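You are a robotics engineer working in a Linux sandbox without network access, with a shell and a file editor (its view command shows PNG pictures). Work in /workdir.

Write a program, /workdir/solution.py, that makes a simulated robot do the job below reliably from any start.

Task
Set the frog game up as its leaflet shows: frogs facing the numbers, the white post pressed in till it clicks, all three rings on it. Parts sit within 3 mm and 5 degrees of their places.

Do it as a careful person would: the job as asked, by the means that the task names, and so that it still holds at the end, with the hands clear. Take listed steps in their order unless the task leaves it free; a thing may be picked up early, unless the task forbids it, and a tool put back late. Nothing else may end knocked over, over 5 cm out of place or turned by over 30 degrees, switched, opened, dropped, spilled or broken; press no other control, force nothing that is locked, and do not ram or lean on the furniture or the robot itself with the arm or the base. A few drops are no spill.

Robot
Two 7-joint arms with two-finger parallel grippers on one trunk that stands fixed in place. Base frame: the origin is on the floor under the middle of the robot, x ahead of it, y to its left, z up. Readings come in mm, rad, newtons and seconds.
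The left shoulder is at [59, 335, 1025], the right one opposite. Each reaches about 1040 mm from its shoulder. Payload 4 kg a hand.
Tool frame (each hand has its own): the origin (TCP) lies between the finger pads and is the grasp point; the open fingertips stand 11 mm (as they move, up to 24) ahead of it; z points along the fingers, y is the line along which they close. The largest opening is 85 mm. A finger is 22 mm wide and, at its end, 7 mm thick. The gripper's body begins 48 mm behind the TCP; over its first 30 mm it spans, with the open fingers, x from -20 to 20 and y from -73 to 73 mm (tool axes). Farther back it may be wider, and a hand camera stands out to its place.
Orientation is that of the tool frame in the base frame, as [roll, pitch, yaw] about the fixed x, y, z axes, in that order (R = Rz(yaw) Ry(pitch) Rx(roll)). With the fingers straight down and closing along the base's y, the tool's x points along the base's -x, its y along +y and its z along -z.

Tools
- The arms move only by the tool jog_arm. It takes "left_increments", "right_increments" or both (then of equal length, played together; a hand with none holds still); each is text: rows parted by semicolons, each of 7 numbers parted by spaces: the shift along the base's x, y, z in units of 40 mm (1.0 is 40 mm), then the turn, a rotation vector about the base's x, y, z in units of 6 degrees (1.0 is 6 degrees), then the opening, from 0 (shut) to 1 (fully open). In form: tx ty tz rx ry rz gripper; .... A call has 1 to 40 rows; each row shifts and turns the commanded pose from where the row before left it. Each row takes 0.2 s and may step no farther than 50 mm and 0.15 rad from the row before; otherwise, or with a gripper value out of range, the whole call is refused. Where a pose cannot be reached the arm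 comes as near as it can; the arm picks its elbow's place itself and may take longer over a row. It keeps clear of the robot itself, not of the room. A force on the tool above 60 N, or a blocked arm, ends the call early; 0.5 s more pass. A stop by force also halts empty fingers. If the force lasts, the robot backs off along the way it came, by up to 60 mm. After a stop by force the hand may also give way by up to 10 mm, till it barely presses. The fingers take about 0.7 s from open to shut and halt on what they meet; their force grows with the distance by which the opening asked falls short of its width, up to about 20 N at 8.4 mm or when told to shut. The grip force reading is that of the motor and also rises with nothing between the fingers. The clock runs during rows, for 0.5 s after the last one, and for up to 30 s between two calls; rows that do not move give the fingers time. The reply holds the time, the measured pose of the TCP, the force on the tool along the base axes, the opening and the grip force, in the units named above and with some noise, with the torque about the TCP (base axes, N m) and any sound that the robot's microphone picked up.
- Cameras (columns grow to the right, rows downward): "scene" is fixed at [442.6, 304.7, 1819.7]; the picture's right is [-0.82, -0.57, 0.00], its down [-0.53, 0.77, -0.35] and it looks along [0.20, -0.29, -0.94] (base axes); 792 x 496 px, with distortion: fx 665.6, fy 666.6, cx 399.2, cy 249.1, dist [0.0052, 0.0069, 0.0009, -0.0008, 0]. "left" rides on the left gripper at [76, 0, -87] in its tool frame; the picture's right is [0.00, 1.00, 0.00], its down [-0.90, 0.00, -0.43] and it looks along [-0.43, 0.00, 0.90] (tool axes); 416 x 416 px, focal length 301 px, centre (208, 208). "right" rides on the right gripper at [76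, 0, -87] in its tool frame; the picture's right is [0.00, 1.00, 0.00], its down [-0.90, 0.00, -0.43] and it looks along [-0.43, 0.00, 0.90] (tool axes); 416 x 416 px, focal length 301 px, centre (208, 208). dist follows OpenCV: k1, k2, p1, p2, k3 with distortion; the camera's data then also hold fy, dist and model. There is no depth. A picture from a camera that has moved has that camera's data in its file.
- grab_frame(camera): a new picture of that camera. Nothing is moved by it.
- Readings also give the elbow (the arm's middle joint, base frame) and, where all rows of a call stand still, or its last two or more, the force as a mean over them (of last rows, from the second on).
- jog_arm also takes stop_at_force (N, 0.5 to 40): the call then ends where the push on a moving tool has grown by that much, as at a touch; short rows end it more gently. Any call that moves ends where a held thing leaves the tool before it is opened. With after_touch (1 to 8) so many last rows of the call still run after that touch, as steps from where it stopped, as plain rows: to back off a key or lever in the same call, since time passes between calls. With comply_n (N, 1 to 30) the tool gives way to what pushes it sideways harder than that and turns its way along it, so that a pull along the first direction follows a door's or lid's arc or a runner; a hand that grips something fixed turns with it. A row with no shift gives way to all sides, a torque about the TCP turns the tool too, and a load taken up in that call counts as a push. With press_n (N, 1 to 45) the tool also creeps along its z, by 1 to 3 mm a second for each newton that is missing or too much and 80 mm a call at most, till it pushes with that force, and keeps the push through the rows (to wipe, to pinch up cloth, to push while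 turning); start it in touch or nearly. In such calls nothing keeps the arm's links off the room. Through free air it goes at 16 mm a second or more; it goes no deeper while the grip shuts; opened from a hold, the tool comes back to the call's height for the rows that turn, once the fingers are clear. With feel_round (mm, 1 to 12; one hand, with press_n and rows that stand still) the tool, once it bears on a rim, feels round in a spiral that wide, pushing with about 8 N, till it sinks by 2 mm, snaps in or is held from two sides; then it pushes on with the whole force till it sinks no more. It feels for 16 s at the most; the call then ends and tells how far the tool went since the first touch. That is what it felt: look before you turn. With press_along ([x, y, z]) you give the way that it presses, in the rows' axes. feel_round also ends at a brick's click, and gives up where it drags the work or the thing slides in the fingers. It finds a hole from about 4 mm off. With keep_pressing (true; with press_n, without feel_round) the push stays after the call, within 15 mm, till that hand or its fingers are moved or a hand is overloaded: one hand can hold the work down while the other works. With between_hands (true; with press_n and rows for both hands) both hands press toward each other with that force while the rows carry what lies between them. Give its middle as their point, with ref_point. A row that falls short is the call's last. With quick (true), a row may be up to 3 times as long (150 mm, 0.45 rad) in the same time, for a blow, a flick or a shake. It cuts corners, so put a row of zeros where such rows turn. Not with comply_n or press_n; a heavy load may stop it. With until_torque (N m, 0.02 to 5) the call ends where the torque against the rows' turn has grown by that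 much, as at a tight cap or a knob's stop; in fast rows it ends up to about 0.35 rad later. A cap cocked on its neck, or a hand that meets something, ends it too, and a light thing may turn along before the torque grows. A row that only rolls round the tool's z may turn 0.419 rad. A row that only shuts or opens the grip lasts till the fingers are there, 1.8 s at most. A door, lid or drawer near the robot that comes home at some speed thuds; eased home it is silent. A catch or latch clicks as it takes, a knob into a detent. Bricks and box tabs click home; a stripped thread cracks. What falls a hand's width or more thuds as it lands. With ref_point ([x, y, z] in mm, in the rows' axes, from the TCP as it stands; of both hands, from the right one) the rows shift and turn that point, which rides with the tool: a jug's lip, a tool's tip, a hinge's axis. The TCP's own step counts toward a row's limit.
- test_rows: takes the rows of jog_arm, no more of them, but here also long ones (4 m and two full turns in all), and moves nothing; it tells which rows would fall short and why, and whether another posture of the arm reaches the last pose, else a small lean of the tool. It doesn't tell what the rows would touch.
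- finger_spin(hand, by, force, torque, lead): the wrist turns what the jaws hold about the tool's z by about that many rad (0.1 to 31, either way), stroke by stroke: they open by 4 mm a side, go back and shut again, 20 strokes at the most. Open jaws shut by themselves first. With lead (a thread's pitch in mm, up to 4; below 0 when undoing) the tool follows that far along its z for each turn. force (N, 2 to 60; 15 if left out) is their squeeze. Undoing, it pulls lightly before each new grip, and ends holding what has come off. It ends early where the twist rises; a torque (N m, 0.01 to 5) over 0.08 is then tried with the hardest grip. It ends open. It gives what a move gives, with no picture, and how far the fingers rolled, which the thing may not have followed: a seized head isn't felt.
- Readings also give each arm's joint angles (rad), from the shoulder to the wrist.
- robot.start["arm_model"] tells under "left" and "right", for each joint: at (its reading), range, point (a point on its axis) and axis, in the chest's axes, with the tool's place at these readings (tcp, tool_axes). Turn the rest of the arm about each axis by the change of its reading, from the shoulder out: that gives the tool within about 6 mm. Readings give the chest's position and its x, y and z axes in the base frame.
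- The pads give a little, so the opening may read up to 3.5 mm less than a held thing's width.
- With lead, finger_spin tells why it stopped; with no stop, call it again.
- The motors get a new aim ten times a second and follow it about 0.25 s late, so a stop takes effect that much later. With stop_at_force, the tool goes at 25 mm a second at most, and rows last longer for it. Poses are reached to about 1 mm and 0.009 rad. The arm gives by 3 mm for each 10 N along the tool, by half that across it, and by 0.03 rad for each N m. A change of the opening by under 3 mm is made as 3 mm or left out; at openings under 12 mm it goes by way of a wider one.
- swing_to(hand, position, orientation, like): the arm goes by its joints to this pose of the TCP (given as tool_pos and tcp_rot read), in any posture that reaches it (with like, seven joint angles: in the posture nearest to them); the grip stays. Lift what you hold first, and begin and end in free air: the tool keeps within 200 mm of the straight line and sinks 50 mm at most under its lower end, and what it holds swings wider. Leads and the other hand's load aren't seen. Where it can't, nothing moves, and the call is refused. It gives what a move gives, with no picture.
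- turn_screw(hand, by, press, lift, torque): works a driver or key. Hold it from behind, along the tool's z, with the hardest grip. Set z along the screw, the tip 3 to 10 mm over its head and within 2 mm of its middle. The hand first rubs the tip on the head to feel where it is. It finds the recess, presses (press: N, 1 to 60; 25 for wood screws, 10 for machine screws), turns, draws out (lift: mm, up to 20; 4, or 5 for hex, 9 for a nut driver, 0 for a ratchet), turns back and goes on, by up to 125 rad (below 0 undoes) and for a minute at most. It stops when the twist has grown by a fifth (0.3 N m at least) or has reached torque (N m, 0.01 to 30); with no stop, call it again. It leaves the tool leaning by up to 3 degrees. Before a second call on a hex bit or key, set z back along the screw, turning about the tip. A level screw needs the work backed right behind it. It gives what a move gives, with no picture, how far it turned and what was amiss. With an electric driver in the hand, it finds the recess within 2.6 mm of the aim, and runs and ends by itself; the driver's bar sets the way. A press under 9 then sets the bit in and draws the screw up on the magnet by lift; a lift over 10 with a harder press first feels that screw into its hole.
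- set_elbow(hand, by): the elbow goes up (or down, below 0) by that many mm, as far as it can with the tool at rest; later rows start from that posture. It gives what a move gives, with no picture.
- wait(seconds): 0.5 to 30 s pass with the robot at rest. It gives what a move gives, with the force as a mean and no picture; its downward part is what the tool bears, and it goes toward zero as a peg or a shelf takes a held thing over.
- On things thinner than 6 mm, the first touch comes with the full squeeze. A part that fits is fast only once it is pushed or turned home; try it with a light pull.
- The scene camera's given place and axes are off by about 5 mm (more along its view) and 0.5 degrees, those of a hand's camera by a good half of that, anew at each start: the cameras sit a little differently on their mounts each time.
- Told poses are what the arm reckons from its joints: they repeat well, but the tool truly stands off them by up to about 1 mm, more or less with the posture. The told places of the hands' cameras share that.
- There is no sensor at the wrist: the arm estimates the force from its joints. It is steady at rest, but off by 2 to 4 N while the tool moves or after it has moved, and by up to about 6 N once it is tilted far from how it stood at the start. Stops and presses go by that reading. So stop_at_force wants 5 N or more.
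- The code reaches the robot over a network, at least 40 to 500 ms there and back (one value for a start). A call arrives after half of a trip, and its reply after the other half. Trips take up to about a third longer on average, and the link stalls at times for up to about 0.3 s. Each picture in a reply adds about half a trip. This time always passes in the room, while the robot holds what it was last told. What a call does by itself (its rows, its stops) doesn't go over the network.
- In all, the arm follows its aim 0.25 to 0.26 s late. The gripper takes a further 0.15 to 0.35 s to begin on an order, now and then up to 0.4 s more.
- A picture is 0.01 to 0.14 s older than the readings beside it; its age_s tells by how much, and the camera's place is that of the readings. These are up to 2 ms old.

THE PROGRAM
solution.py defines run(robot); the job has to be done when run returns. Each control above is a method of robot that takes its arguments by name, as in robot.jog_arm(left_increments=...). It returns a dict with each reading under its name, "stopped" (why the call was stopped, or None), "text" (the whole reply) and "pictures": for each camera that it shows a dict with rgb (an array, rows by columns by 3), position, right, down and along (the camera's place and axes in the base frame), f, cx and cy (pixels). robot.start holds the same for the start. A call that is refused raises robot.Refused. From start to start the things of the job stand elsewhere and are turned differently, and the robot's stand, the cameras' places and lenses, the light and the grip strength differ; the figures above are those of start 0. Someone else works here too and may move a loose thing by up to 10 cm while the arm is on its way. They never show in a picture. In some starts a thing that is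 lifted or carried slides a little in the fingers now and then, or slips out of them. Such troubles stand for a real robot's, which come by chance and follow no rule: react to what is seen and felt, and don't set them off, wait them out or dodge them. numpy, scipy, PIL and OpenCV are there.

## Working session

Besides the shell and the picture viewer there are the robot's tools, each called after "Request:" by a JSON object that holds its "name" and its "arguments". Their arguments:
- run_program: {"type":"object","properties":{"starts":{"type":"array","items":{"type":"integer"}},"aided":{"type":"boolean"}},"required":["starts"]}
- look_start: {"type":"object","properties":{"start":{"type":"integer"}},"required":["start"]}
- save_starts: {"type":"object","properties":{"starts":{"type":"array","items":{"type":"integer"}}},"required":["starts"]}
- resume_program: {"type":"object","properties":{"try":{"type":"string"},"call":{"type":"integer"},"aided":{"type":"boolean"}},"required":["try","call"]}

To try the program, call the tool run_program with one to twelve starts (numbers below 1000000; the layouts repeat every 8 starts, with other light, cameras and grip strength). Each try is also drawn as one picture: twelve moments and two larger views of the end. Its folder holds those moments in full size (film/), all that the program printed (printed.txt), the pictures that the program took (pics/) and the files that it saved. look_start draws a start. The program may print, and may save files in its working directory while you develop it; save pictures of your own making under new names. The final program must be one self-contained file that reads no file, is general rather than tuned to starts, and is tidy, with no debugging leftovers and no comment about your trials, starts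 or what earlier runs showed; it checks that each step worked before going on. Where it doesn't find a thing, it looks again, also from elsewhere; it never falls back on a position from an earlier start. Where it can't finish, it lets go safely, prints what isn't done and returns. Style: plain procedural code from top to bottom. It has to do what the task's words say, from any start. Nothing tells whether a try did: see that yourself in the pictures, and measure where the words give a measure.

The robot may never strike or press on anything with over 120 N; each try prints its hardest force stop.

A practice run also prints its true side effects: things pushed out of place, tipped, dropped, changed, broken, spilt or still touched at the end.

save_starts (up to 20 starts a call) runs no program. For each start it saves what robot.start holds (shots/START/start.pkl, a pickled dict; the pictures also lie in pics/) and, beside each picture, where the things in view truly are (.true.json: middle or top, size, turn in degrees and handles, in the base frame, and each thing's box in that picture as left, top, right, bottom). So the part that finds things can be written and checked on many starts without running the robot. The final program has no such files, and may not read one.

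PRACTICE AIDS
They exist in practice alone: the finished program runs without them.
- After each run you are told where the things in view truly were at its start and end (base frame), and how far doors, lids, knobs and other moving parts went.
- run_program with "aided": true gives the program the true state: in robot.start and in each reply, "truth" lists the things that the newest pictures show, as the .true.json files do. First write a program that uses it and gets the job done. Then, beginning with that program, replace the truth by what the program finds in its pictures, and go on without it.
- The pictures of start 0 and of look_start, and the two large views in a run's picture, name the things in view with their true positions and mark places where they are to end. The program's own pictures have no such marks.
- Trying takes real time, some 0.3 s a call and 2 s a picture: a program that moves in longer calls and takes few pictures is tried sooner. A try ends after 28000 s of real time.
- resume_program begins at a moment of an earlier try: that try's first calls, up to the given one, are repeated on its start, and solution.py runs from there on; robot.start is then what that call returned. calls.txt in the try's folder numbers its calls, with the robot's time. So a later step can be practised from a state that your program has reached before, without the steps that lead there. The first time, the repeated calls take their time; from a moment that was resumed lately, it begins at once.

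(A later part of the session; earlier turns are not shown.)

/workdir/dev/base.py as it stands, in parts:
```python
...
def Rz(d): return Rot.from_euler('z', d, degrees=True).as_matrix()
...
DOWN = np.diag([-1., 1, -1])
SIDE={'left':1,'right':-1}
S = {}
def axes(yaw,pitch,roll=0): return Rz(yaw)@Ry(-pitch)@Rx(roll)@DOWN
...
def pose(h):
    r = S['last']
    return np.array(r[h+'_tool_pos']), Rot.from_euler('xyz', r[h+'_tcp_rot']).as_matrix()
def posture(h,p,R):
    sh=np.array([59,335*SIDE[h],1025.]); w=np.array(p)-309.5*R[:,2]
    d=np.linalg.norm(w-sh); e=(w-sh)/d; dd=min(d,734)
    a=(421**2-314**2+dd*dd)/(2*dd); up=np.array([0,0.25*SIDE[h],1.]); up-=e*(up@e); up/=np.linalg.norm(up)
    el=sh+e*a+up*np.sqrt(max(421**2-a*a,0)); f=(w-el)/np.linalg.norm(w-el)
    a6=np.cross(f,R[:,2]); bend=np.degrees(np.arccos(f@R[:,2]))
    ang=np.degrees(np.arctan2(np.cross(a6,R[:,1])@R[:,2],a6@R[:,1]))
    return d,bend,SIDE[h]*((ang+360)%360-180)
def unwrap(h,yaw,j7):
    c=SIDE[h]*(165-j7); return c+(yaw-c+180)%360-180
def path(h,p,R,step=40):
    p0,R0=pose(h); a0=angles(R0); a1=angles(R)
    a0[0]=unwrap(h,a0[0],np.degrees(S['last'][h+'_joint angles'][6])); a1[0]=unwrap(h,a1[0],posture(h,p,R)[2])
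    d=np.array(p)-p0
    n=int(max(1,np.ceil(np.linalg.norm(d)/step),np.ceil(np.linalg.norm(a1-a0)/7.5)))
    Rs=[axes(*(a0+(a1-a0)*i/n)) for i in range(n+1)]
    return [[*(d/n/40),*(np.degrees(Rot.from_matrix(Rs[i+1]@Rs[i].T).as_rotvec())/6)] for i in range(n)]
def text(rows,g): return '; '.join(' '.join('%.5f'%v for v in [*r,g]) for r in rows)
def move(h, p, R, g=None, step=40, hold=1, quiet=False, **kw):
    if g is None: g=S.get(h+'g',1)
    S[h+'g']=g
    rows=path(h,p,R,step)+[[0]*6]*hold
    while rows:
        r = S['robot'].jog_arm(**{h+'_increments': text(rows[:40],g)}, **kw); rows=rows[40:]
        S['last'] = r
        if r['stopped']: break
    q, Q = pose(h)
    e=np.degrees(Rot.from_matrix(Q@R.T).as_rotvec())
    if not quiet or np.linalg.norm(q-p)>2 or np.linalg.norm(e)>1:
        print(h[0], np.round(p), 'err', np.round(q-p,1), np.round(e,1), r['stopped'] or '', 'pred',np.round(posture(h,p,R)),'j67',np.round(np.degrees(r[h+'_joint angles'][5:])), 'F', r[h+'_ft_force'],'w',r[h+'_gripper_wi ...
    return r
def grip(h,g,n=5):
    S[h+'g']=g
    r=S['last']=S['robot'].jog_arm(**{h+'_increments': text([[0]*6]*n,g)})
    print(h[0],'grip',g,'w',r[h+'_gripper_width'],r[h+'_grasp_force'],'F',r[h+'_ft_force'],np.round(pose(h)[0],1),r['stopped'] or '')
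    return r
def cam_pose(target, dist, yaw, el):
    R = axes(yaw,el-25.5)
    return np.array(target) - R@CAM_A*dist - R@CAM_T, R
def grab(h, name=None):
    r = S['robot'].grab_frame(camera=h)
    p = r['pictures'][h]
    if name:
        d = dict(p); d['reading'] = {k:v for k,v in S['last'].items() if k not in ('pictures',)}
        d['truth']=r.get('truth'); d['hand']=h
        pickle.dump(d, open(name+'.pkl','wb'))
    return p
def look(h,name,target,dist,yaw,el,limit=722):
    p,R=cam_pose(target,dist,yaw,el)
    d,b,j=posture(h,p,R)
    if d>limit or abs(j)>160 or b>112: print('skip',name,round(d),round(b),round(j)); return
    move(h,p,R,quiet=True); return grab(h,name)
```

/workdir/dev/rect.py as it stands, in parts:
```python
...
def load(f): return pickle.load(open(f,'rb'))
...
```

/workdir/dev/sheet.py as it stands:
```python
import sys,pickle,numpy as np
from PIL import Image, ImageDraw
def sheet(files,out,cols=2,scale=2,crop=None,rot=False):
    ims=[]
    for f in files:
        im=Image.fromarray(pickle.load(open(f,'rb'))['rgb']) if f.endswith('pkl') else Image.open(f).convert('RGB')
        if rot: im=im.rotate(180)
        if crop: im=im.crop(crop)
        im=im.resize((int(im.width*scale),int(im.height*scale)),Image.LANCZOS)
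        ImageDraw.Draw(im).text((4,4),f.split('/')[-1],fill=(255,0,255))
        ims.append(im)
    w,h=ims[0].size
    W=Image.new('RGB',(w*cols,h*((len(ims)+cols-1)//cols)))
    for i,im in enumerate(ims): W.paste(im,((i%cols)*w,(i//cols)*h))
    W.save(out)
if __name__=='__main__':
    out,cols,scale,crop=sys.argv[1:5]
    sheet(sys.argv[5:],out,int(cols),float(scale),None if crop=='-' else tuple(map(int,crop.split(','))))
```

View /workdir/v/a.png

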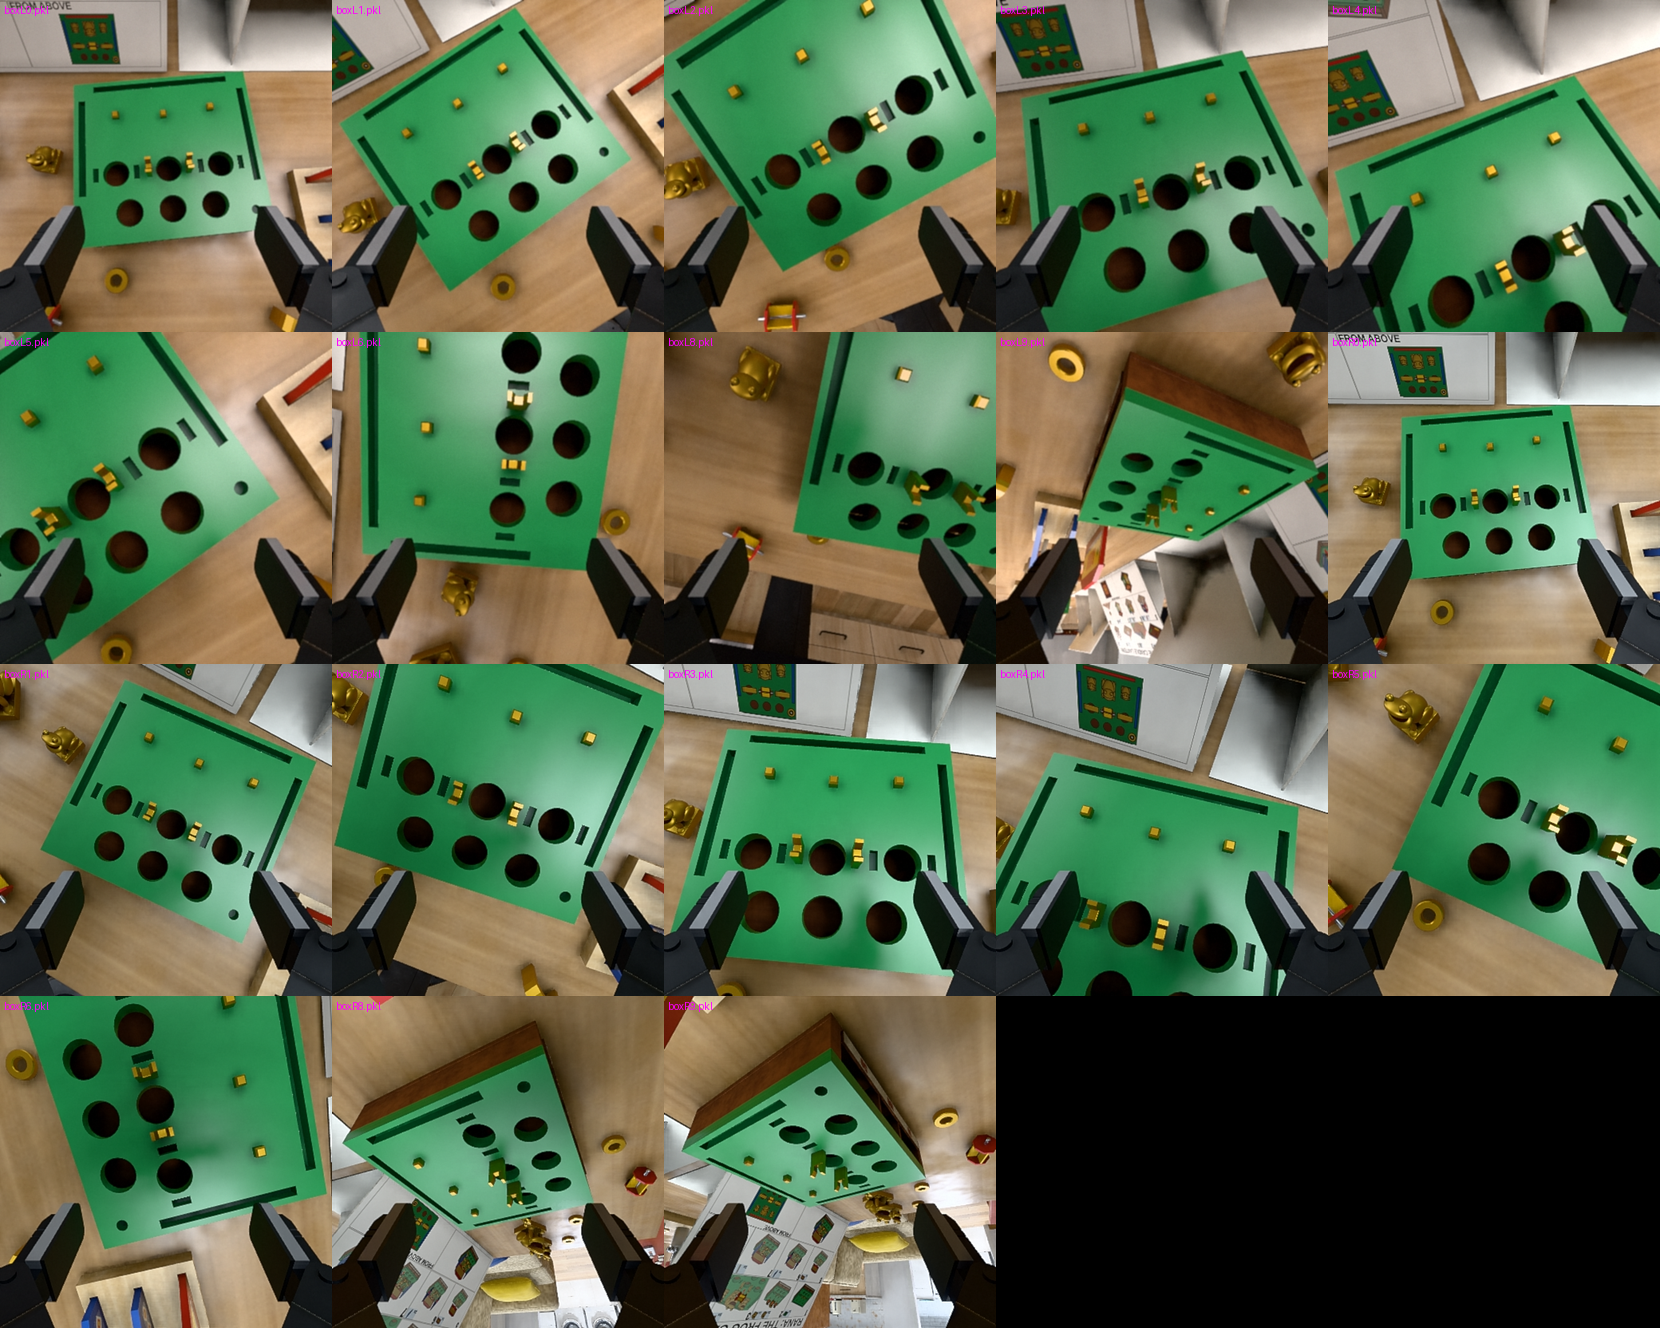

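View /workdir/v/b.png

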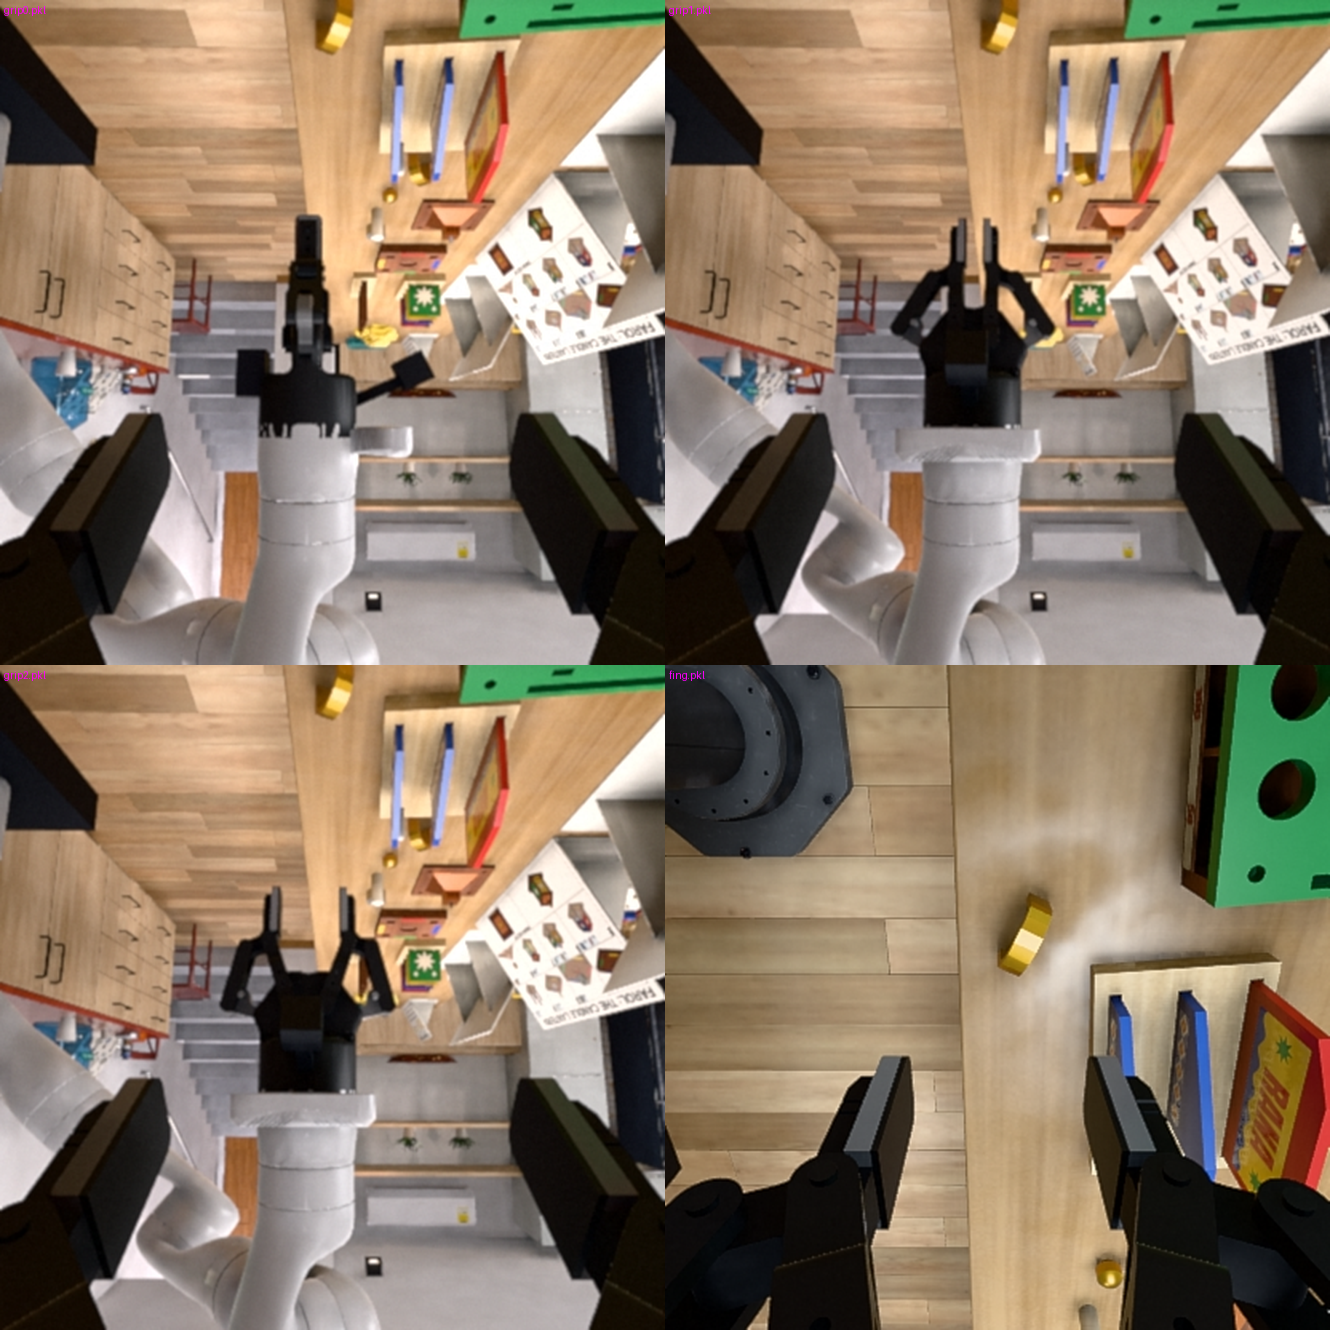

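```bash
cd /workdir; cat > dev/boxfit.py <<'EOF'
# offline: bundle adjustment of the box's top layout
import sys,glob,pickle,numpy as np,cv2
from scipy.optimize import least_squares
from scipy.spatial.transform import Rotation as Rot
from scipy.ndimage import map_coordinates
views=[pickle.load(open(f,'rb')) for f in sorted(glob.glob('runs/005_start0/box*.pkl'))]
G=dict(z=806,hw=110,u0=-100,u1=100, fu=-66,fv=48,fr=15, mu=-20,mv=61,mr=15, pu=-75,pv=-92,pr=5,
       su0=-28,su1=-12,s1a=34.5,s1b=40.5,s2a=82,s2b=88, bu0=88,bu1=96,bv=85.5, eu0=-42,eu1=78,ev0=96,ev1=104)
keys=list(G)
def feats(g):
    P=[];N=[];K=[]
    def circ(u,v,r,n):
        a=np.arange(n)*2*np.pi/n; d=np.c_[np.cos(a),np.sin(a)]
        P.append(np.array([u,v])+r*d);N.append(-d);K.extend([0]*n)
    def rect(u0,u1,v0,v1,nu,nv,sg=-1,k=0):
        v0,v1=min(v0,v1),max(v0,v1)
        for (a,b,nn,n) in (((u0,v0),(u1,v0),(0,-1),nu),((u0,v1),(u1,v1),(0,1),nu),((u0,v0),(u0,v1),(-1,0),nv),((u1,v0),(u1,v1),(1,0),nv)):
            t=((np.arange(n)+1)/(n+1))[:,None]; P.append(np.array(a)*(1-t)+np.array(b)*t); N.append(np.tile(np.array(nn)*sg,(n,1)));K.extend([k]*n)
    for s in(-1,0,1): circ(g['fu'],s*g['fv'],g['fr'],24); circ(g['mu'],s*g['mv'],g['mr'],24)
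    circ(g['pu'],g['pv'],g['pr'],12)
    for s in(-1,1):
        rect(g['su0'],g['su1'],s*g['s1a'],s*g['s1b'],4,1); rect(g['su0'],g['su1'],s*g['s2a'],s*g['s2b'],4,1)
        rect(g['eu0'],g['eu1'],s*g['ev0'],s*g['ev1'],20,2)
    rect(g['bu0'],g['bu1'],-g['bv'],g['bv'],2,24)
    rect(g['u0'],g['u1'],-g['hw'],g['hw'],24,24,1,1)
    P=np.vstack(P);return np.c_[P,np.full(len(P),g['z'])],np.vstack(N).astype(float),np.array(K)
nv=len(views)
free=[k for k in keys if k not in('u1',)]
def unpack(x):
    g=dict(G); g.update(zip(free,x[:len(free)])); g['u1']=-g['u0']; x=x[len(free):]
    return g,x[:3],{'left':x[3:9],'right':x[9:15]},x[15:].reshape(nv,6)
def proj(p,X,b,m,d):
    X=X@Rot.from_euler('z',b[2],degrees=True).as_matrix().T+[b[0],b[1],0]
    A=np.array([p['right'],p['down'],p['along']]); Y=(X-p['position'])@A.T
    e=m[p['hand']]+d
    Y=(Y-e[:3])@Rot.from_rotvec(e[3:],degrees=True).as_matrix()
    return np.stack([p['cx']-.5+p['f']*Y[...,0]/Y[...,2],p['cy']-.5+p['f']*Y[...,1]/Y[...,2]],-1)
x=np.r_[[G[k] for k in free],739,-10,5,np.zeros(12+6*nv)]
for reach in (10,6,4,3,2,1.5):
    g,b,m,D=unpack(x); X,N,K=feats(g); obs=[]
    for p,d in zip(views,D):
        uv=proj(p,X,b,m,d); t=proj(p,X+np.c_[-N[:,1],N[:,0],0*K]*0.2,b,m,d)-uv; t/=np.linalg.norm(t,axis=1)[:,None]
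        n=np.c_[t[:,1],-t[:,0]]; n*=np.sign(((proj(p,X+np.c_[N,0*K]*0.2,b,m,d)-uv)*n).sum(1))[:,None]
        s=np.arange(-reach-1.5,reach+1.51,0.25); q=uv[:,None]+s[None,:,None]*n[:,None]
        im=cv2.GaussianBlur(p['rgb'].astype(np.float32),(0,0),0.6)
        pr=np.stack([map_coordinates(im[...,c],[q[...,1],q[...,0]],order=1,mode='nearest') for c in range(3)],-1)
        dd=pr[:,:-4]-pr[:,4:]; sm=s[2:-2]
        gr=np.where(K[:,None]==0,dd[...,1],np.linalg.norm(dd,axis=-1))
        ins=pr[:,:-4]; gr=gr*((ins[...,1]>ins[...,0]*1.05)|(K[:,None]==1))
        i=np.clip(gr.argmax(1),4,gr.shape[1]-5); r=np.arange(len(i))
        w=np.stack([gr[r,i+k] for k in range(-4,5)],1); w=np.maximum(w-0.5*w.max(1,keepdims=True),0)+1e-9
        off=sm[i]+0.25*(w*np.arange(-4,5)).sum(1)/w.sum(1)
        fing=(uv[:,1]>250)&(np.abs(uv[:,0]-208)>85)
        ok=(gr[r,i]>15)&(uv.min(1)>4)&(uv.max(1)<411)&~fing&(np.abs(off)<reach)
        obs.append((ok,(uv+off[:,None]*n)[ok],n[ok]))
    def res(x):
        g,b,m,D=unpack(x); X,_,_=feats(g)
        return np.concatenate([((proj(p,X[o],b,m,d)-q)*n).sum(1) for p,d,(o,q,n) in zip(views,D,obs)])
    def pri(x):
        g,b,m,D=unpack(x); return np.r_[(D/[.4,.4,.4,.06,.06,.06]).ravel()*1.0, (g['hw']-110)*0.0]
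    for it in range(3):
        f=lambda x:np.r_[res(x),pri(x)]
        r0=f(x); J=np.stack([(f(x+1e-3*e)-r0)/1e-3 for e in np.eye(len(x))],1)
        w=np.ones(len(r0)); nr=len(res(x)); w[:nr]=1/(1+(r0[:nr]/(reach/5))**2)
        H=J.T@(J*w[:,None])+1e-4*np.eye(len(x))
        if reach>5: H[:len(free),:len(free)]+=np.eye(len(free))*0.01
        x=x-np.linalg.solve(H,J.T@(w*r0))
    print(reach,nr,np.median(np.abs(res(x))))
g,b,m,D=unpack(x)
print({k:round(float(v),2) for k,v in g.items()}); print(b,m); print(D.round(2))
pickle.dump((g,b,m,D),open('dev/boxfit.pkl','wb'))
EOF
time python3 dev/boxfit.py
```

```text
10 5676 0.20057660615691342
6 5456 0.15434469532472722
4 5629 0.15061210565730818
3 5679 0.14945759206295625
2 5649 0.14454472410418626
1.5 5650 0.14150698633232972
{'z': 803.82, 'hw': 109.95, 'u0': -99.8, 'u1': 99.8, 'fu': -67.96, 'fv': 48.06, 'fr': 15.11, 'mu': -21.91, 'mv': 61.07, 'mr': 15.12, 'pu': -77.91, 'pv': -92.0, 'pr': 4.88, 'su0': -30.05, 'su1': -13.77, 's1a': 34.3, 's1b': 40.67, 's2a': 81.4, 's2b': 87.66, 'bu0': 86.09, 'bu1': 94.13, 'bv': 85.16, 'eu0': -45.03, 'eu1': 75.16, 'ev0': 95.99, 'ev1': 104.1}
[739.74119617  -9.8902296    5.49256694] {'left': array([-1.87745362,  0.05642852,  2.70617087,  0.21352607,  0.03139755,
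       -0.06845165]), 'right': array([-0.88069976, -1.16984322, -0.16188614,  0.07440146,  0.11075486,
       -0.01353863])}
[[ 0.14  0.09 -0.04 -0.01  0.02  0.  ]
 [ 0.08 -0.06 -0.19  0.01  0.   -0.  ]
 [-0.03 -0.04 -0.05 -0.01  0.01 -0.  ]
 [ 0.27  0.11  0.02 -0.    0.02 -0.  ]
 [-0.03 -0.04  0.18  0.01 -0.01 -0.  ]
 [ 0.07 -0.26  0.22  0.01  0.01 -0.01]
 [-0.41  0.16 -0.47 -0.   -0.03 -0.02]
 [ 0.   -0.03  0.23 -0.   -0.02  0.02]
 [-0.1   0.06  0.11  0.   -0.01  0.02]
 [-0.04  0.11 -0.1  -0.01 -0.    0.01]
 [-0.16 -0.08 -0.21  0.01 -0.01 -0.01]
 [-0.   -0.01 -0.08 -0.   -0.01  0.01]
 [-0.21  0.15 -0.07 -0.01 -0.02  0.  ]
 [ 0.01  0.09  0.   -0.01  0.   -0.01]
 [ 0.02  0.02  0.07  0.    0.    0.  ]
 [ 0.15 -0.1  -0.02  0.    0.01  0.  ]
 [ 0.18 -0.09  0.27  0.01  0.02 -0.  ]
 [ 0.06 -0.08  0.13 -0.    0.   -0.  ]]
real	0m9.625s
user	0m11.190s
sys	0m0.267s
```

```bash
cd /workdir; cat > dev/ov.py <<'EOF'
import sys,glob,pickle,numpy as np,cv2
from scipy.spatial.transform import Rotation as Rot
g,b,m,D=pickle.load(open('dev/boxfit.pkl','rb'))
fs=sorted(glob.glob('runs/005_start0/box*.pkl'))
def proj(p,X,d):
    X=X@Rot.from_euler('z',b[2],degrees=True).as_matrix().T+[b[0],b[1],g['z']]
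    A=np.array([p['right'],p['down'],p['along']]); Y=(X-p['position'])@A.T
    e=m[p['hand']]+d
    Y=(Y-e[:3])@Rot.from_rotvec(e[3:],degrees=True).as_matrix()
    return np.stack([p['cx']-.5+p['f']*Y[...,0]/Y[...,2],p['cy']-.5+p['f']*Y[...,1]/Y[...,2]],-1)
def plane(name,o,ex,ey,half=14,px=14):
    i=[k for k,f in enumerate(fs) if f.endswith(name+'.pkl')][0]; p=pickle.load(open(fs[i],'rb'))
    t=(np.arange(2*half*px)+.5)/px-half; A,B=np.meshgrid(t,-t)
    X=np.array(o)+A[...,None]*np.array(ex)+B[...,None]*np.array(ey)
    uv=proj(p,X,D[i]).astype(np.float32); im=cv2.remap(p['rgb'],uv[...,0],uv[...,1],cv2.INTER_CUBIC)
    for k in range(-half,half+1,2):
        for l in range(-half,half+1,2): cv2.circle(im,((k+half)*px,(l+half)*px),2 if k==0 or l==0 else 1,(255,0,255),-1)
    cv2.putText(im,'%s %s'%(name,o),(2,14),0,0.5,(255,255,255)); return im
T=((0,-1,0),(1,0,0))
ims=[plane('boxR4',(44,0,8),*T),plane('boxR4',(48,-60,8),*T),plane('boxL6',(48,60,8),*T),plane('boxR9',(44,0,4),(-1,0,0),(0,0,1)),
 plane('boxR4',(-22,-23,28),*T),plane('boxR6',(-22,-23,28),*T),plane('boxR8',(-22,-26,16),(-1,0,0),(0,0,1)),plane('boxR9',(-22,-26,16),(-1,0,0),(0,0,1))]
cv2.imwrite('v/a.png',np.vstack([np.hstack(ims[:4]),np.hstack(ims[4:])])[...,::-1])
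EOF
python3 dev/ov.py
```

```text
(no output)
```

View /workdir/v/a.png

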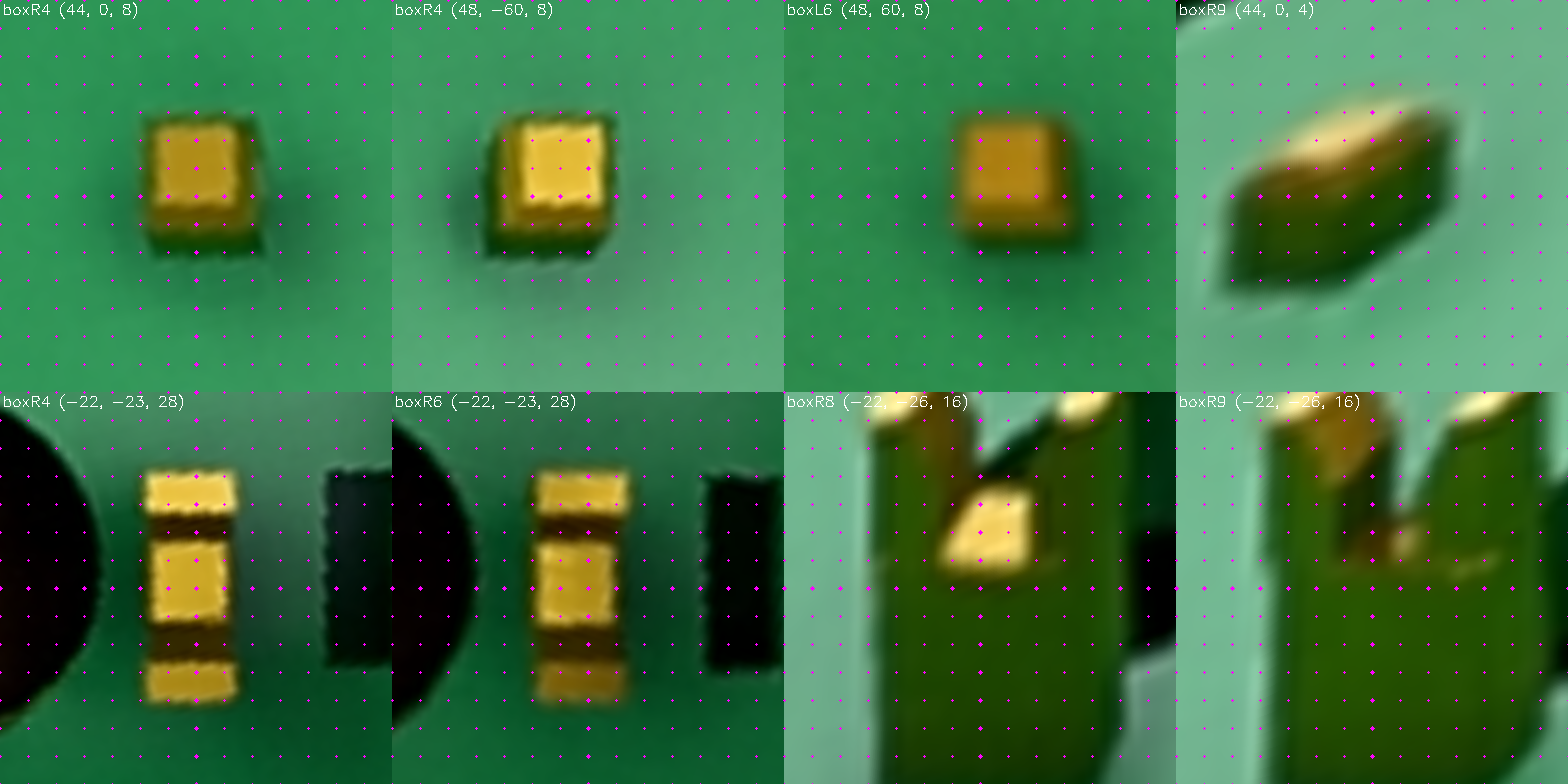

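```bash
cd /workdir; python3 - <<'EOF'
s=open('dev/base.py').read()
a=s.index('def path('); b=s.index('def text(')
s=s[:a]+'''def split(R):
    z=R[:,2]; ax=np.cross([0,0,-1.],z); n=np.linalg.norm(ax)
    lean=ax/max(n,1e-9)*np.degrees(np.arctan2(n,-z[2]))
    Q=Rot.from_rotvec(lean,degrees=True).as_matrix().T@R@DOWN
    return np.array([lean[0],lean[1],np.degrees(np.arctan2(Q[1,0],Q[0,0]))])
def join(a): return Rot.from_rotvec([a[0],a[1],0],degrees=True).as_matrix()@Rz(a[2])@DOWN
def path(h,p,R,step=40):
    p0,R0=pose(h); a0=split(R0); a1=split(R)
    a0[2]=unwrap(h,a0[2],np.degrees(S['last'][h+'_joint angles'][6])); a1[2]=unwrap(h,a1[2],posture(h,p,R)[2])
    d=np.array(p)-p0
    n=int(max(1,np.ceil(np.linalg.norm(d)/step),np.ceil(np.linalg.norm(a1-a0)/7.5)))
    Rs=[join(a0+(a1-a0)*i/n) for i in range(n+1)]
    return [[*(d/n/40),*(np.degrees(Rot.from_matrix(Rs[i+1]@Rs[i].T).as_rotvec())/6)] for i in range(n)]
'''+s[b:]
s+='''
def weigh(h):
    r=S['last']=S['robot'].wait(seconds=0.6); print(h[0],'F',r[h+'_ft_force'],'T',r[h+'_wrist_torque'],'w',r[h+'_gripper_width'])
def pick(h,p,R,w,lift=80):
    p=np.array(p,float)
    move(h,p+[0,0,lift],R,g=min(1,(w+22)/85),quiet=True); weigh(h)
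    move(h,p+[0,0,10],R,step=20,quiet=True); move(h,p,R,step=5,stop_at_force=8)
    grip(h,0); move(h,p+[0,0,lift],R,step=15,quiet=True); weigh(h)
def put(h,p,R,w,lift=80):
    p=np.array(p,float)
    move(h,p+[0,0,lift],R,quiet=True); move(h,p+[0,0,6],R,step=20,quiet=True); move(h,p-[0,0,1],R,step=1.5,stop_at_force=6)
    grip(h,min(1,(w+16)/85)); move(h,p+[0,0,lift],R,step=20,quiet=True)
'''
open('dev/base.py','w').write(s)
EOF
cat > dev/e3.py <<'EOF'
def orbit(h,name,t,sg):
    S[h+'g']=1
    for i,(d,y,e) in enumerate(((170,180,0),(170,150,25),(170,215,25),(180,100,45),(190,60,62),(190,290,62),(190,330,45),(170,255,30),(190,135,50))):
        p,R=cam_pose(t,d,sg*y,e)
        if posture(h,p,R)[0]<722: move(h,p+[0,0,40],R,quiet=True)
        look(h,name+str(i),t,d,sg*y,e)
def run(robot):
    S['robot']=robot; S['last']=robot.start
    move('right',[420,-380,1050],axes(-200,-10))
    move('left',[520,250,1000],axes(180,-20))
    for i,(t,d,y,e) in enumerate((([719,-10,804],280,180,-15),([719,40,804],200,100,10),([719,-10,804],280,300,60))): 
        move('left',[560,200,1000],axes(y,0),quiet=True); look('left','calL%d'%i,t,d,y,e)
    move('left',[560,200,1000],axes(200,0),quiet=True)
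    spot=np.array([560,290,0])
    for name,x,y,psi,w,h in (('big',755,268,31,47,64),('small',744,158,-10,31,46)):
        R=axes(180+psi,-22); p=np.array([x,y,767.5])
        pick('left',p,R,w,110); grab('left',name+'_held')
        move('left',[560,60,980],axes(90,-65),step=25); 
        look('right',name+'_under',[560,35,975],230,-270,100); grab('left',name+'_held2')
        move('right',[450,-350,1050],axes(-200,-10),quiet=True)
        put('left',spot+[0,0,767.5],axes(180,-22),w,110)
        orbit('left',name,spot+[0,0,740+h/2],1)
        move('left',spot+[0,0,900],axes(180,-22),quiet=True)
        pick('left',spot+[0,0,767.5],axes(180,-22),w,110); put('left',p,R,w,110)
    orbit('left','spin',np.array([553,141,755]),1)
EOF
cat dev/base.py dev/e3.py > solution.py
```

```text
(no output)
```

Request:
{"name": "run_program", "arguments": {"starts": [0]}}

```text
start 0: the program ran to its end; ended at 304 s after 154 calls; force stops 0; side effects: none; picture: runs/006_start0/film.png
truly, at the start (base frame, mm): frog game box middle [739.0, -10.0, 786.0], turned -85.0 degrees; red back board middle [719.0, -281.0, 804.0], turned -86.0 degrees; blue side board middle [666.0, -265.0, 791.0], turned -86.0 degrees; brass bridge middle [539.0, -161.0, 761.0], turned -116.0 degrees; blue side board middle [614.0, -269.0, 791.0], turned -86.0 degrees; brass bridge middle [673.0, -435.0, 761.0], turned -55.0 degrees; big brass frog middle [755.0, 268.0, 772.0], turned -59.0 degrees; small brass frog middle [746.0, 349.0, 763.0], turned -65.0 degrees; small brass frog middle [744.0, 158.0, 763.0], turned -100.0 degrees; paddle spinner middle [553.0, 141.0, 755.0], turned -110.0 degrees; throwing ring middle [686.0, 356.0, 744.0], turned -78.0 degrees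; throwing ring middle [659.0, 258.0, 744.0], turned -94.0 degrees; throwing ring middle [589.0, 54.0, 744.0], turned -71.0 degrees; white ring post middle [633.0, -367.0, 775.0], turned -86.0 degrees; board holder middle [667.0, -285.0, 750.0], turned -86.0 degrees
truly, at the end (base frame, mm): frog game box middle [739.0, -10.0, 786.0], turned -85.0 degrees; red back board middle [719.0, -281.0, 804.0], turned -86.0 degrees; blue side board middle [666.0, -265.0, 791.0], turned -86.0 degrees; brass bridge middle [539.0, -161.0, 761.0], turned -116.0 degrees; blue side board middle [614.0, -269.0, 791.0], turned -86.0 degrees; brass bridge middle [673.0, -435.0, 761.0], turned -55.0 degrees; big brass frog middle [760.0, 271.0, 772.0], turned -60.0 degrees; small brass frog middle [746.0, 349.0, 763.0], turned -65.0 degrees; small brass frog middle [744.0, 158.0, 763.0], turned -101.0 degrees; paddle spinner middle [553.0, 141.0, 755.0], turned -110.0 degrees; throwing ring middle [686.0, 356.0, 744.0], turned -78.0 degrees; throwing ring middle [659.0, 258.0, 744.0], turned -94.0 degrees; throwing ring middle [589.0, 54.0, 744.0], turned -71.0 degrees; white ring post middle [633.0, -367.0, 775.0], turned -86.0 degrees; board holder middle [667.0, -285.0, 750.0], turned -86.0 degrees; brass roof knob middle [640.0, -540.0, 752.0], turned -90.0 degrees
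 60 980] err [ 0.1 -0.2 -0.5] [-0.2  0.3  0. ]  pred [508.  62. 128.] j67 [39. 80.] F [-0.9, 3.5, -2.5] w 46.8
l [560. 290. 766.] err [-1.8  0.   9. ] [-0.3  0.1  0.2] stopped in row 3 (left hand): the force on the tool changed by as much as was asked; the commanded pose now lies on the row's line, as far along as the tool got pred [389.  16. -96.] j67 [  1. -17.] F [1.5, 1.4, -4.6] w 47.3
l grip 0.7411764705882353 w 62.7 0.1 F [1.1, 1.1, -1.5] [558.8 289.7 775.4] 
l F [1.7, 2.4, -0.9] T [-0.29, 0.12, -0.01] w 69.2
l [560. 290. 768.] err [ 0.  -0.2 -0.2] [-0.3  0.2 -0.1]  pred [389.  16. -95.] j67 [  0. -36.] F [-0.4, 0.9, -0.4] w 69.2
l grip 0 w 46.4 18.7 F [0.0, 1.3, -0.8] [560.1 289.3 768. ] 
l F [0.8, 0.7, -4.9] T [-0.08, -0.01, -0.09] w 46.4
l [755. 268. 766.] err [-0.3 -0.1  8.6] [ 0.  -0.2  0.1] stopped in row 4 (left hand): the force on the tool changed by as much as was asked; the commanded pose now lies on the row's line, as far along as the tool got pred [611.  44. -71.] j67 [ 39. -59.] F [1.9, 0.7, -2.5] w 46.8
l grip 0.7411764705882353 w 63.6 0.1 F [1.6, 0.9, -0.9] [754.9 267.9 775.1] 
l F [-0.2, 0.0, -0.8] T [-0.03, -0.05, -0.01] w 53.6
l [744. 158. 768.] err [-0.4  0.5 -0.8] [ 0.   0.3 -0.3]  pred [593.  31. -27.] j67 [ 30. -24.] F [0.1, 2.7, -1.0] w 53.6
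l grip 0 w 30.4 19.8 F [1.6, -0.4, 1.2] [744.3 157.4 768.6] 
l F [0.6, 0.5, -2.2] T [-0.09, 0.03, -0.06] w 30.4
l [560  60 980] err [-0.8  0.6  0.2] [-0.1  0.   0.5]  pred [508.  62. 128.] j67 [39. 69.] F [-2.3, 2.5, 1.5] w 30.4
l [560. 290. 766.] err [0.5 0.5 2.2] [0.  0.3 0. ] stopped in row 6 (left hand): the force on the tool changed by as much as was asked; the commanded pose now lies on the row's line, as far along as the tool got pred [389.  16. -96.] j67 [  1. -30.] F [1.4, 1.0, -0.4] w 30.4
l grip 0.5529411764705883 w 46.8 0.1 F [1.5, 1.0, -0.4] [560.5 290.5 768.7] 
l F [1.2, 2.0, 0.8] T [-0.31, 0.18, -0.05] w 52.9
l [560. 290. 768.] err [ 0.4 -0.2 -0.2] [ 0.   0.1 -0.1]  pred [389.  16. -95.] j67 [ -0. -50.] F [2.4, -0.2, -0.3] w 52.9
l grip 0 w 30.4 19.3 F [2.5, -0.2, -0.4] [560.6 289.8 767.6] 
l F [1.1, 0.4, -1.9] T [-0.18, 0.05, 0.01] w 30.4
l [744. 158. 766.] err [ 0.7 -0.7  1.2] [ 0.1  0.3 -0.1]  pred [593.  31. -27.] j67 [ 34. -33.] F [1.3, -0.4, 0.8] w 30.4
l grip 0.5529411764705883 w 46.8 0.1 F [1.6, -0.8, 1.0] [744.6 157.3 766.7] 
l [524. 158. 873.] err [-2.2 -0.1 -1.9] [ 0.2  0.2 -0.1]  pred [420.  24. 168.] j67 [ 62. 126.] F [2.2, 0.7, 0.8] w 84.8
skip spin6 408 18 160
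```

```bash
cd /workdir; R=runs/006_start0; head -12 $R/printed.txt | cut -c1-200; python3 dev/sheet.py v/a.png 4 1.6 88,100,328,340 $R/big_*.pkl $R/small_*.pkl $R/big3.pkl $R/big5.pkl
```

```text
r [ 420 -380 1050] err [0.  0.2 0.4] [-0.1  0.  -0. ]  pred [454.  67. -36.] j67 [ 64. -15.] F [-0.2, 0.5, -0.3] w 85.2
l [ 520  250 1000] err [-0.8  0.4  0.7] [-0.1  0.1  0.1]  pred [452.  47. -37.] j67 [ 43. -19.] F [1.9, 0.9, -1.4] w 85.2
l F [1.5, 0.6, 1.0] T [-0.2, 0.11, 0.07] w 69.2
l [755. 268. 768.] err [-0.8  0.5  0. ] [-0.3 -0.1 -0. ]  pred [611.  44. -71.] j67 [ 37. -53.] F [2.6, 1.9, -1.5] w 69.2
l grip 0 w 46.8 19.4 F [2.7, 2.1, -1.4] [754.3 268.4 768. ] 
l F [0.4, 0.1, -4.3] T [-0.04, -0.14, -0.01] w 46.8
l [560  60 980] err [ 0.1 -0.2 -0.5] [-0.2  0.3  0. ]  pred [508.  62. 128.] j67 [39. 80.] F [-0.9, 3.5, -2.5] w 46.8
l [560. 290. 766.] err [-1.8  0.   9. ] [-0.3  0.1  0.2] stopped in row 3 (left hand): the force on the tool changed by as much as was asked; the commanded pose now lies on the row's line, as far alon
l grip 0.7411764705882353 w 62.7 0.1 F [1.1, 1.1, -1.5] [558.8 289.7 775.4] 
l F [1.7, 2.4, -0.9] T [-0.29, 0.12, -0.01] w 69.2
l [560. 290. 768.] err [ 0.  -0.2 -0.2] [-0.3  0.2 -0.1]  pred [389.  16. -95.] j67 [  0. -36.] F [-0.4, 0.9, -0.4] w 69.2
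l grip 0 w 46.4 18.7 F [0.0, 1.3, -0.8] [560.1 289.3 768. ] 
```

View /workdir/v/a.png

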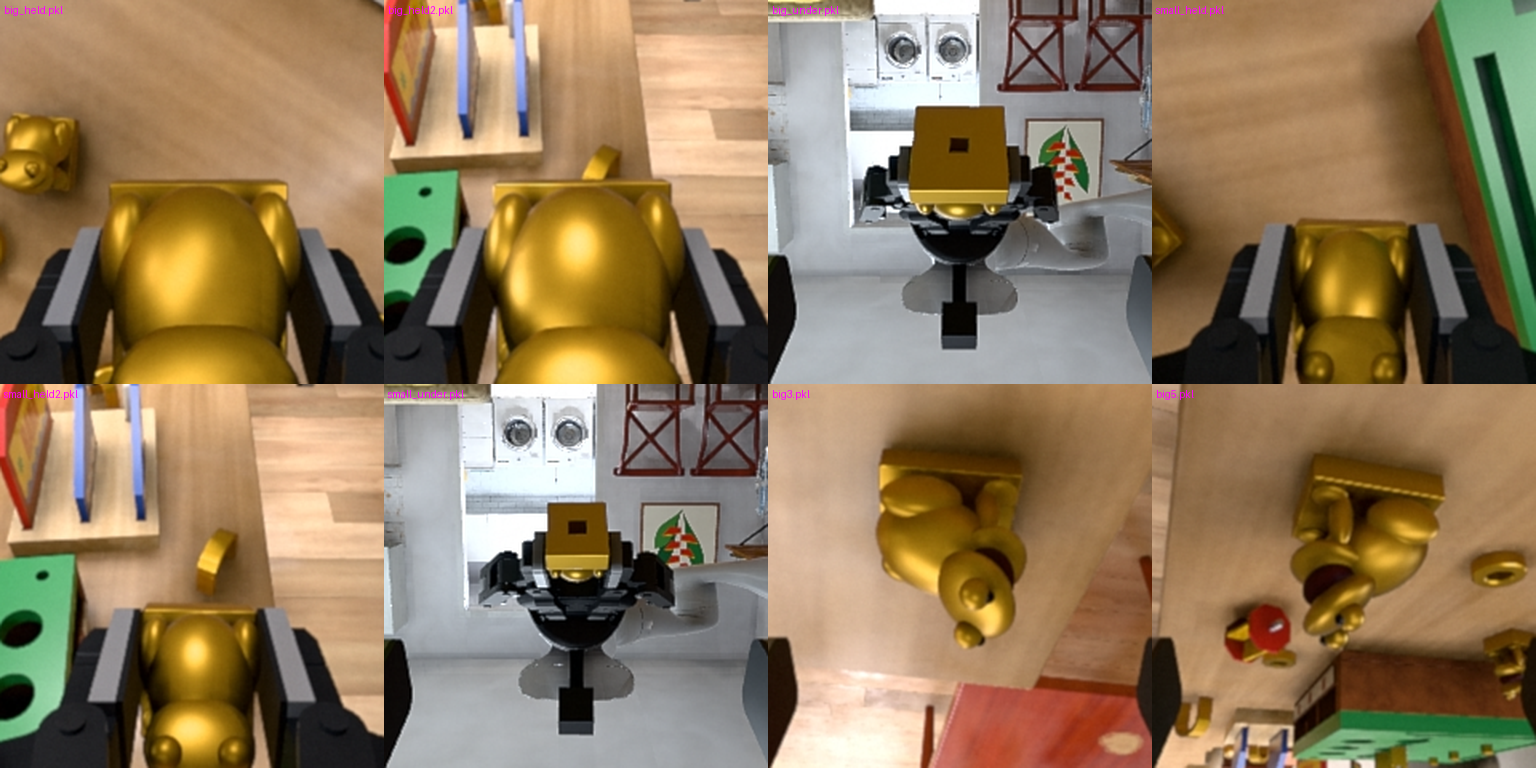

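```bash
cd /workdir; python3 - <<'EOF'
s=open('dev/base.py').read()
s=s.replace("r['stopped'] or ''","(r['stopped'] or '')[:70]")
s=s.replace("move(h,p-[0,0,1],R,step=1.5,stop_at_force=6)","move(h,p+[0,0,1],R,step=2,quiet=True); press(h,6)")
s+='''
def press(h,n,rows=6,**kw):
    p0=pose(h)[0]; t0=S['last']['t']
    r=S['last']=S['robot'].jog_arm(**{h+'_increments': text([[0]*6]*rows,S[h+'g'])},press_n=n,press_along=[0,0,-1],**kw)
    ex=[l for l in r['text'].split('\\n') if not l.startswith(('t:','left_','right_','chest','left joints','right joints'))]
    print(h[0],'press',n,kw,'moved',np.round(pose(h)[0]-p0,1),'z',r[h+'_tool_pos'][2],'F',r[h+'_ft_force'],'dt %.1f'%(r['t']-t0),ex)
    return r
'''
open('dev/base.py','w').write(s)
EOF
cat > dev/e4.py <<'EOF'
def run(robot):
    S['robot']=robot; S['last']=robot.start
    move('right',[420,-380,1050],axes(-200,-10),quiet=True)
    move('left',[520,250,1000],axes(180,-20),quiet=True)
    V=(([719,-10,804],280,180,-15),([719,40,804],200,100,10),([719,-10,804],280,300,60))
    for h in ('left','right'):
        sg=SIDE[h]
        for i,(t,d,y,e) in enumerate(V): 
            move(h,[560,200*sg,1000],axes(y*sg,0),quiet=True); look(h,'cal%s%d'%(h[0],i),(np.array(t)+[0,10,0])*[1,sg,1]-[0,10,0],d,y*sg,e)
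        move(h,[450,330*sg,1000],axes(260*sg,0),quiet=True)
    h='right'
    for i,(d,y,e) in enumerate(((300,-180,0),(280,-270,20),(280,-100,35),(300,-320,50),(300,-50,55))):
        move(h,[560,-280,1000],axes(y,0),quiet=True); look(h,'holder%d'%i,[667,-285,790],d,y,e)
    def show(name,R,p,views):
        grab('right',name+'_held')
        move('right',p,R,step=25,quiet=True)
        for i,(t,d,y,e) in enumerate(views): look('left',name+str(i),t,d,y,e)
        move('left',[450,330,1000],axes(260,0),quiet=True)
    # red board
    p=np.array([719,-281,850.]); R=axes(-86,-10)
    move(h,[620,-280,1000],R,quiet=True); pick(h,p,R,8,110)
    show('red',axes(-180,-10),[580,-100,1000],[([580,-100,950],260,270,90),([580,-100,950],260,300,75),([580,-100,910],220,280,115)])
    move(h,[620,-280,1000],R,quiet=True); put(h,p,R,8,110)
    # blue board
    p=np.array([614,-269,745+64.]); R=axes(-266,-25)
    move(h,[600,-280,1000],R,quiet=True); pick(h,p,R,8,110)
    show('blue',axes(-180,-25),[580,-100,1000],[([580,-100,980],220,270,90),([580,-100,980],220,300,75),([580,-100,950],200,280,115)])
    move(h,[600,-280,1000],R,quiet=True); put(h,p,R,8,110)
    # post
    p=np.array([633,-367,806.]); R=axes(-176,0)
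    move(h,[600,-360,1000],R,quiet=True); pick(h,p,R,10,110)
    show('post',axes(-180,0),[580,-100,1000],[([580,-100,965],170,270,90),([580,-100,965],170,300,110)])
    move(h,[600,-360,1000],R,quiet=True); put(h,p,R,10,110)
    # bridge
    p=np.array([539,-161,788.]); R=axes(-116,0)
    move(h,[540,-160,950],R,quiet=True); pick(h,p,R,16,110)
    show('bridge',axes(-180,0),[580,-100,1000],[([580,-100,970],180,270,90),([580,-100,970],180,305,90),([580,-100,960],180,290,115)])
    move(h,[540,-160,950],R,quiet=True); put(h,p,R,16,110)
    move(h,[450,-330,1000],axes(-260,0),quiet=True)
    h='left'
    for name,p,R,w in (('spin',[553,141,770.],axes(160,-25),56),('ring',[659,258,767.5],axes(180,-25),28)):
        move(h,[560,200,950],R,quiet=True); pick(h,p,R,w,110); grab(h,name+'_held')
        move(h,[580,100,1000],axes(180,-25),quiet=True)
        look('right',name+'0',[585,100,985],180,-290,90); look('right',name+'1',[585,100,985],180,-310,65)
        move('right',[450,-330,1000],axes(-260,0),quiet=True); put(h,p,R,w,110)
EOF
cat dev/base.py dev/e4.py > solution.py
```

```text
(no output)
```

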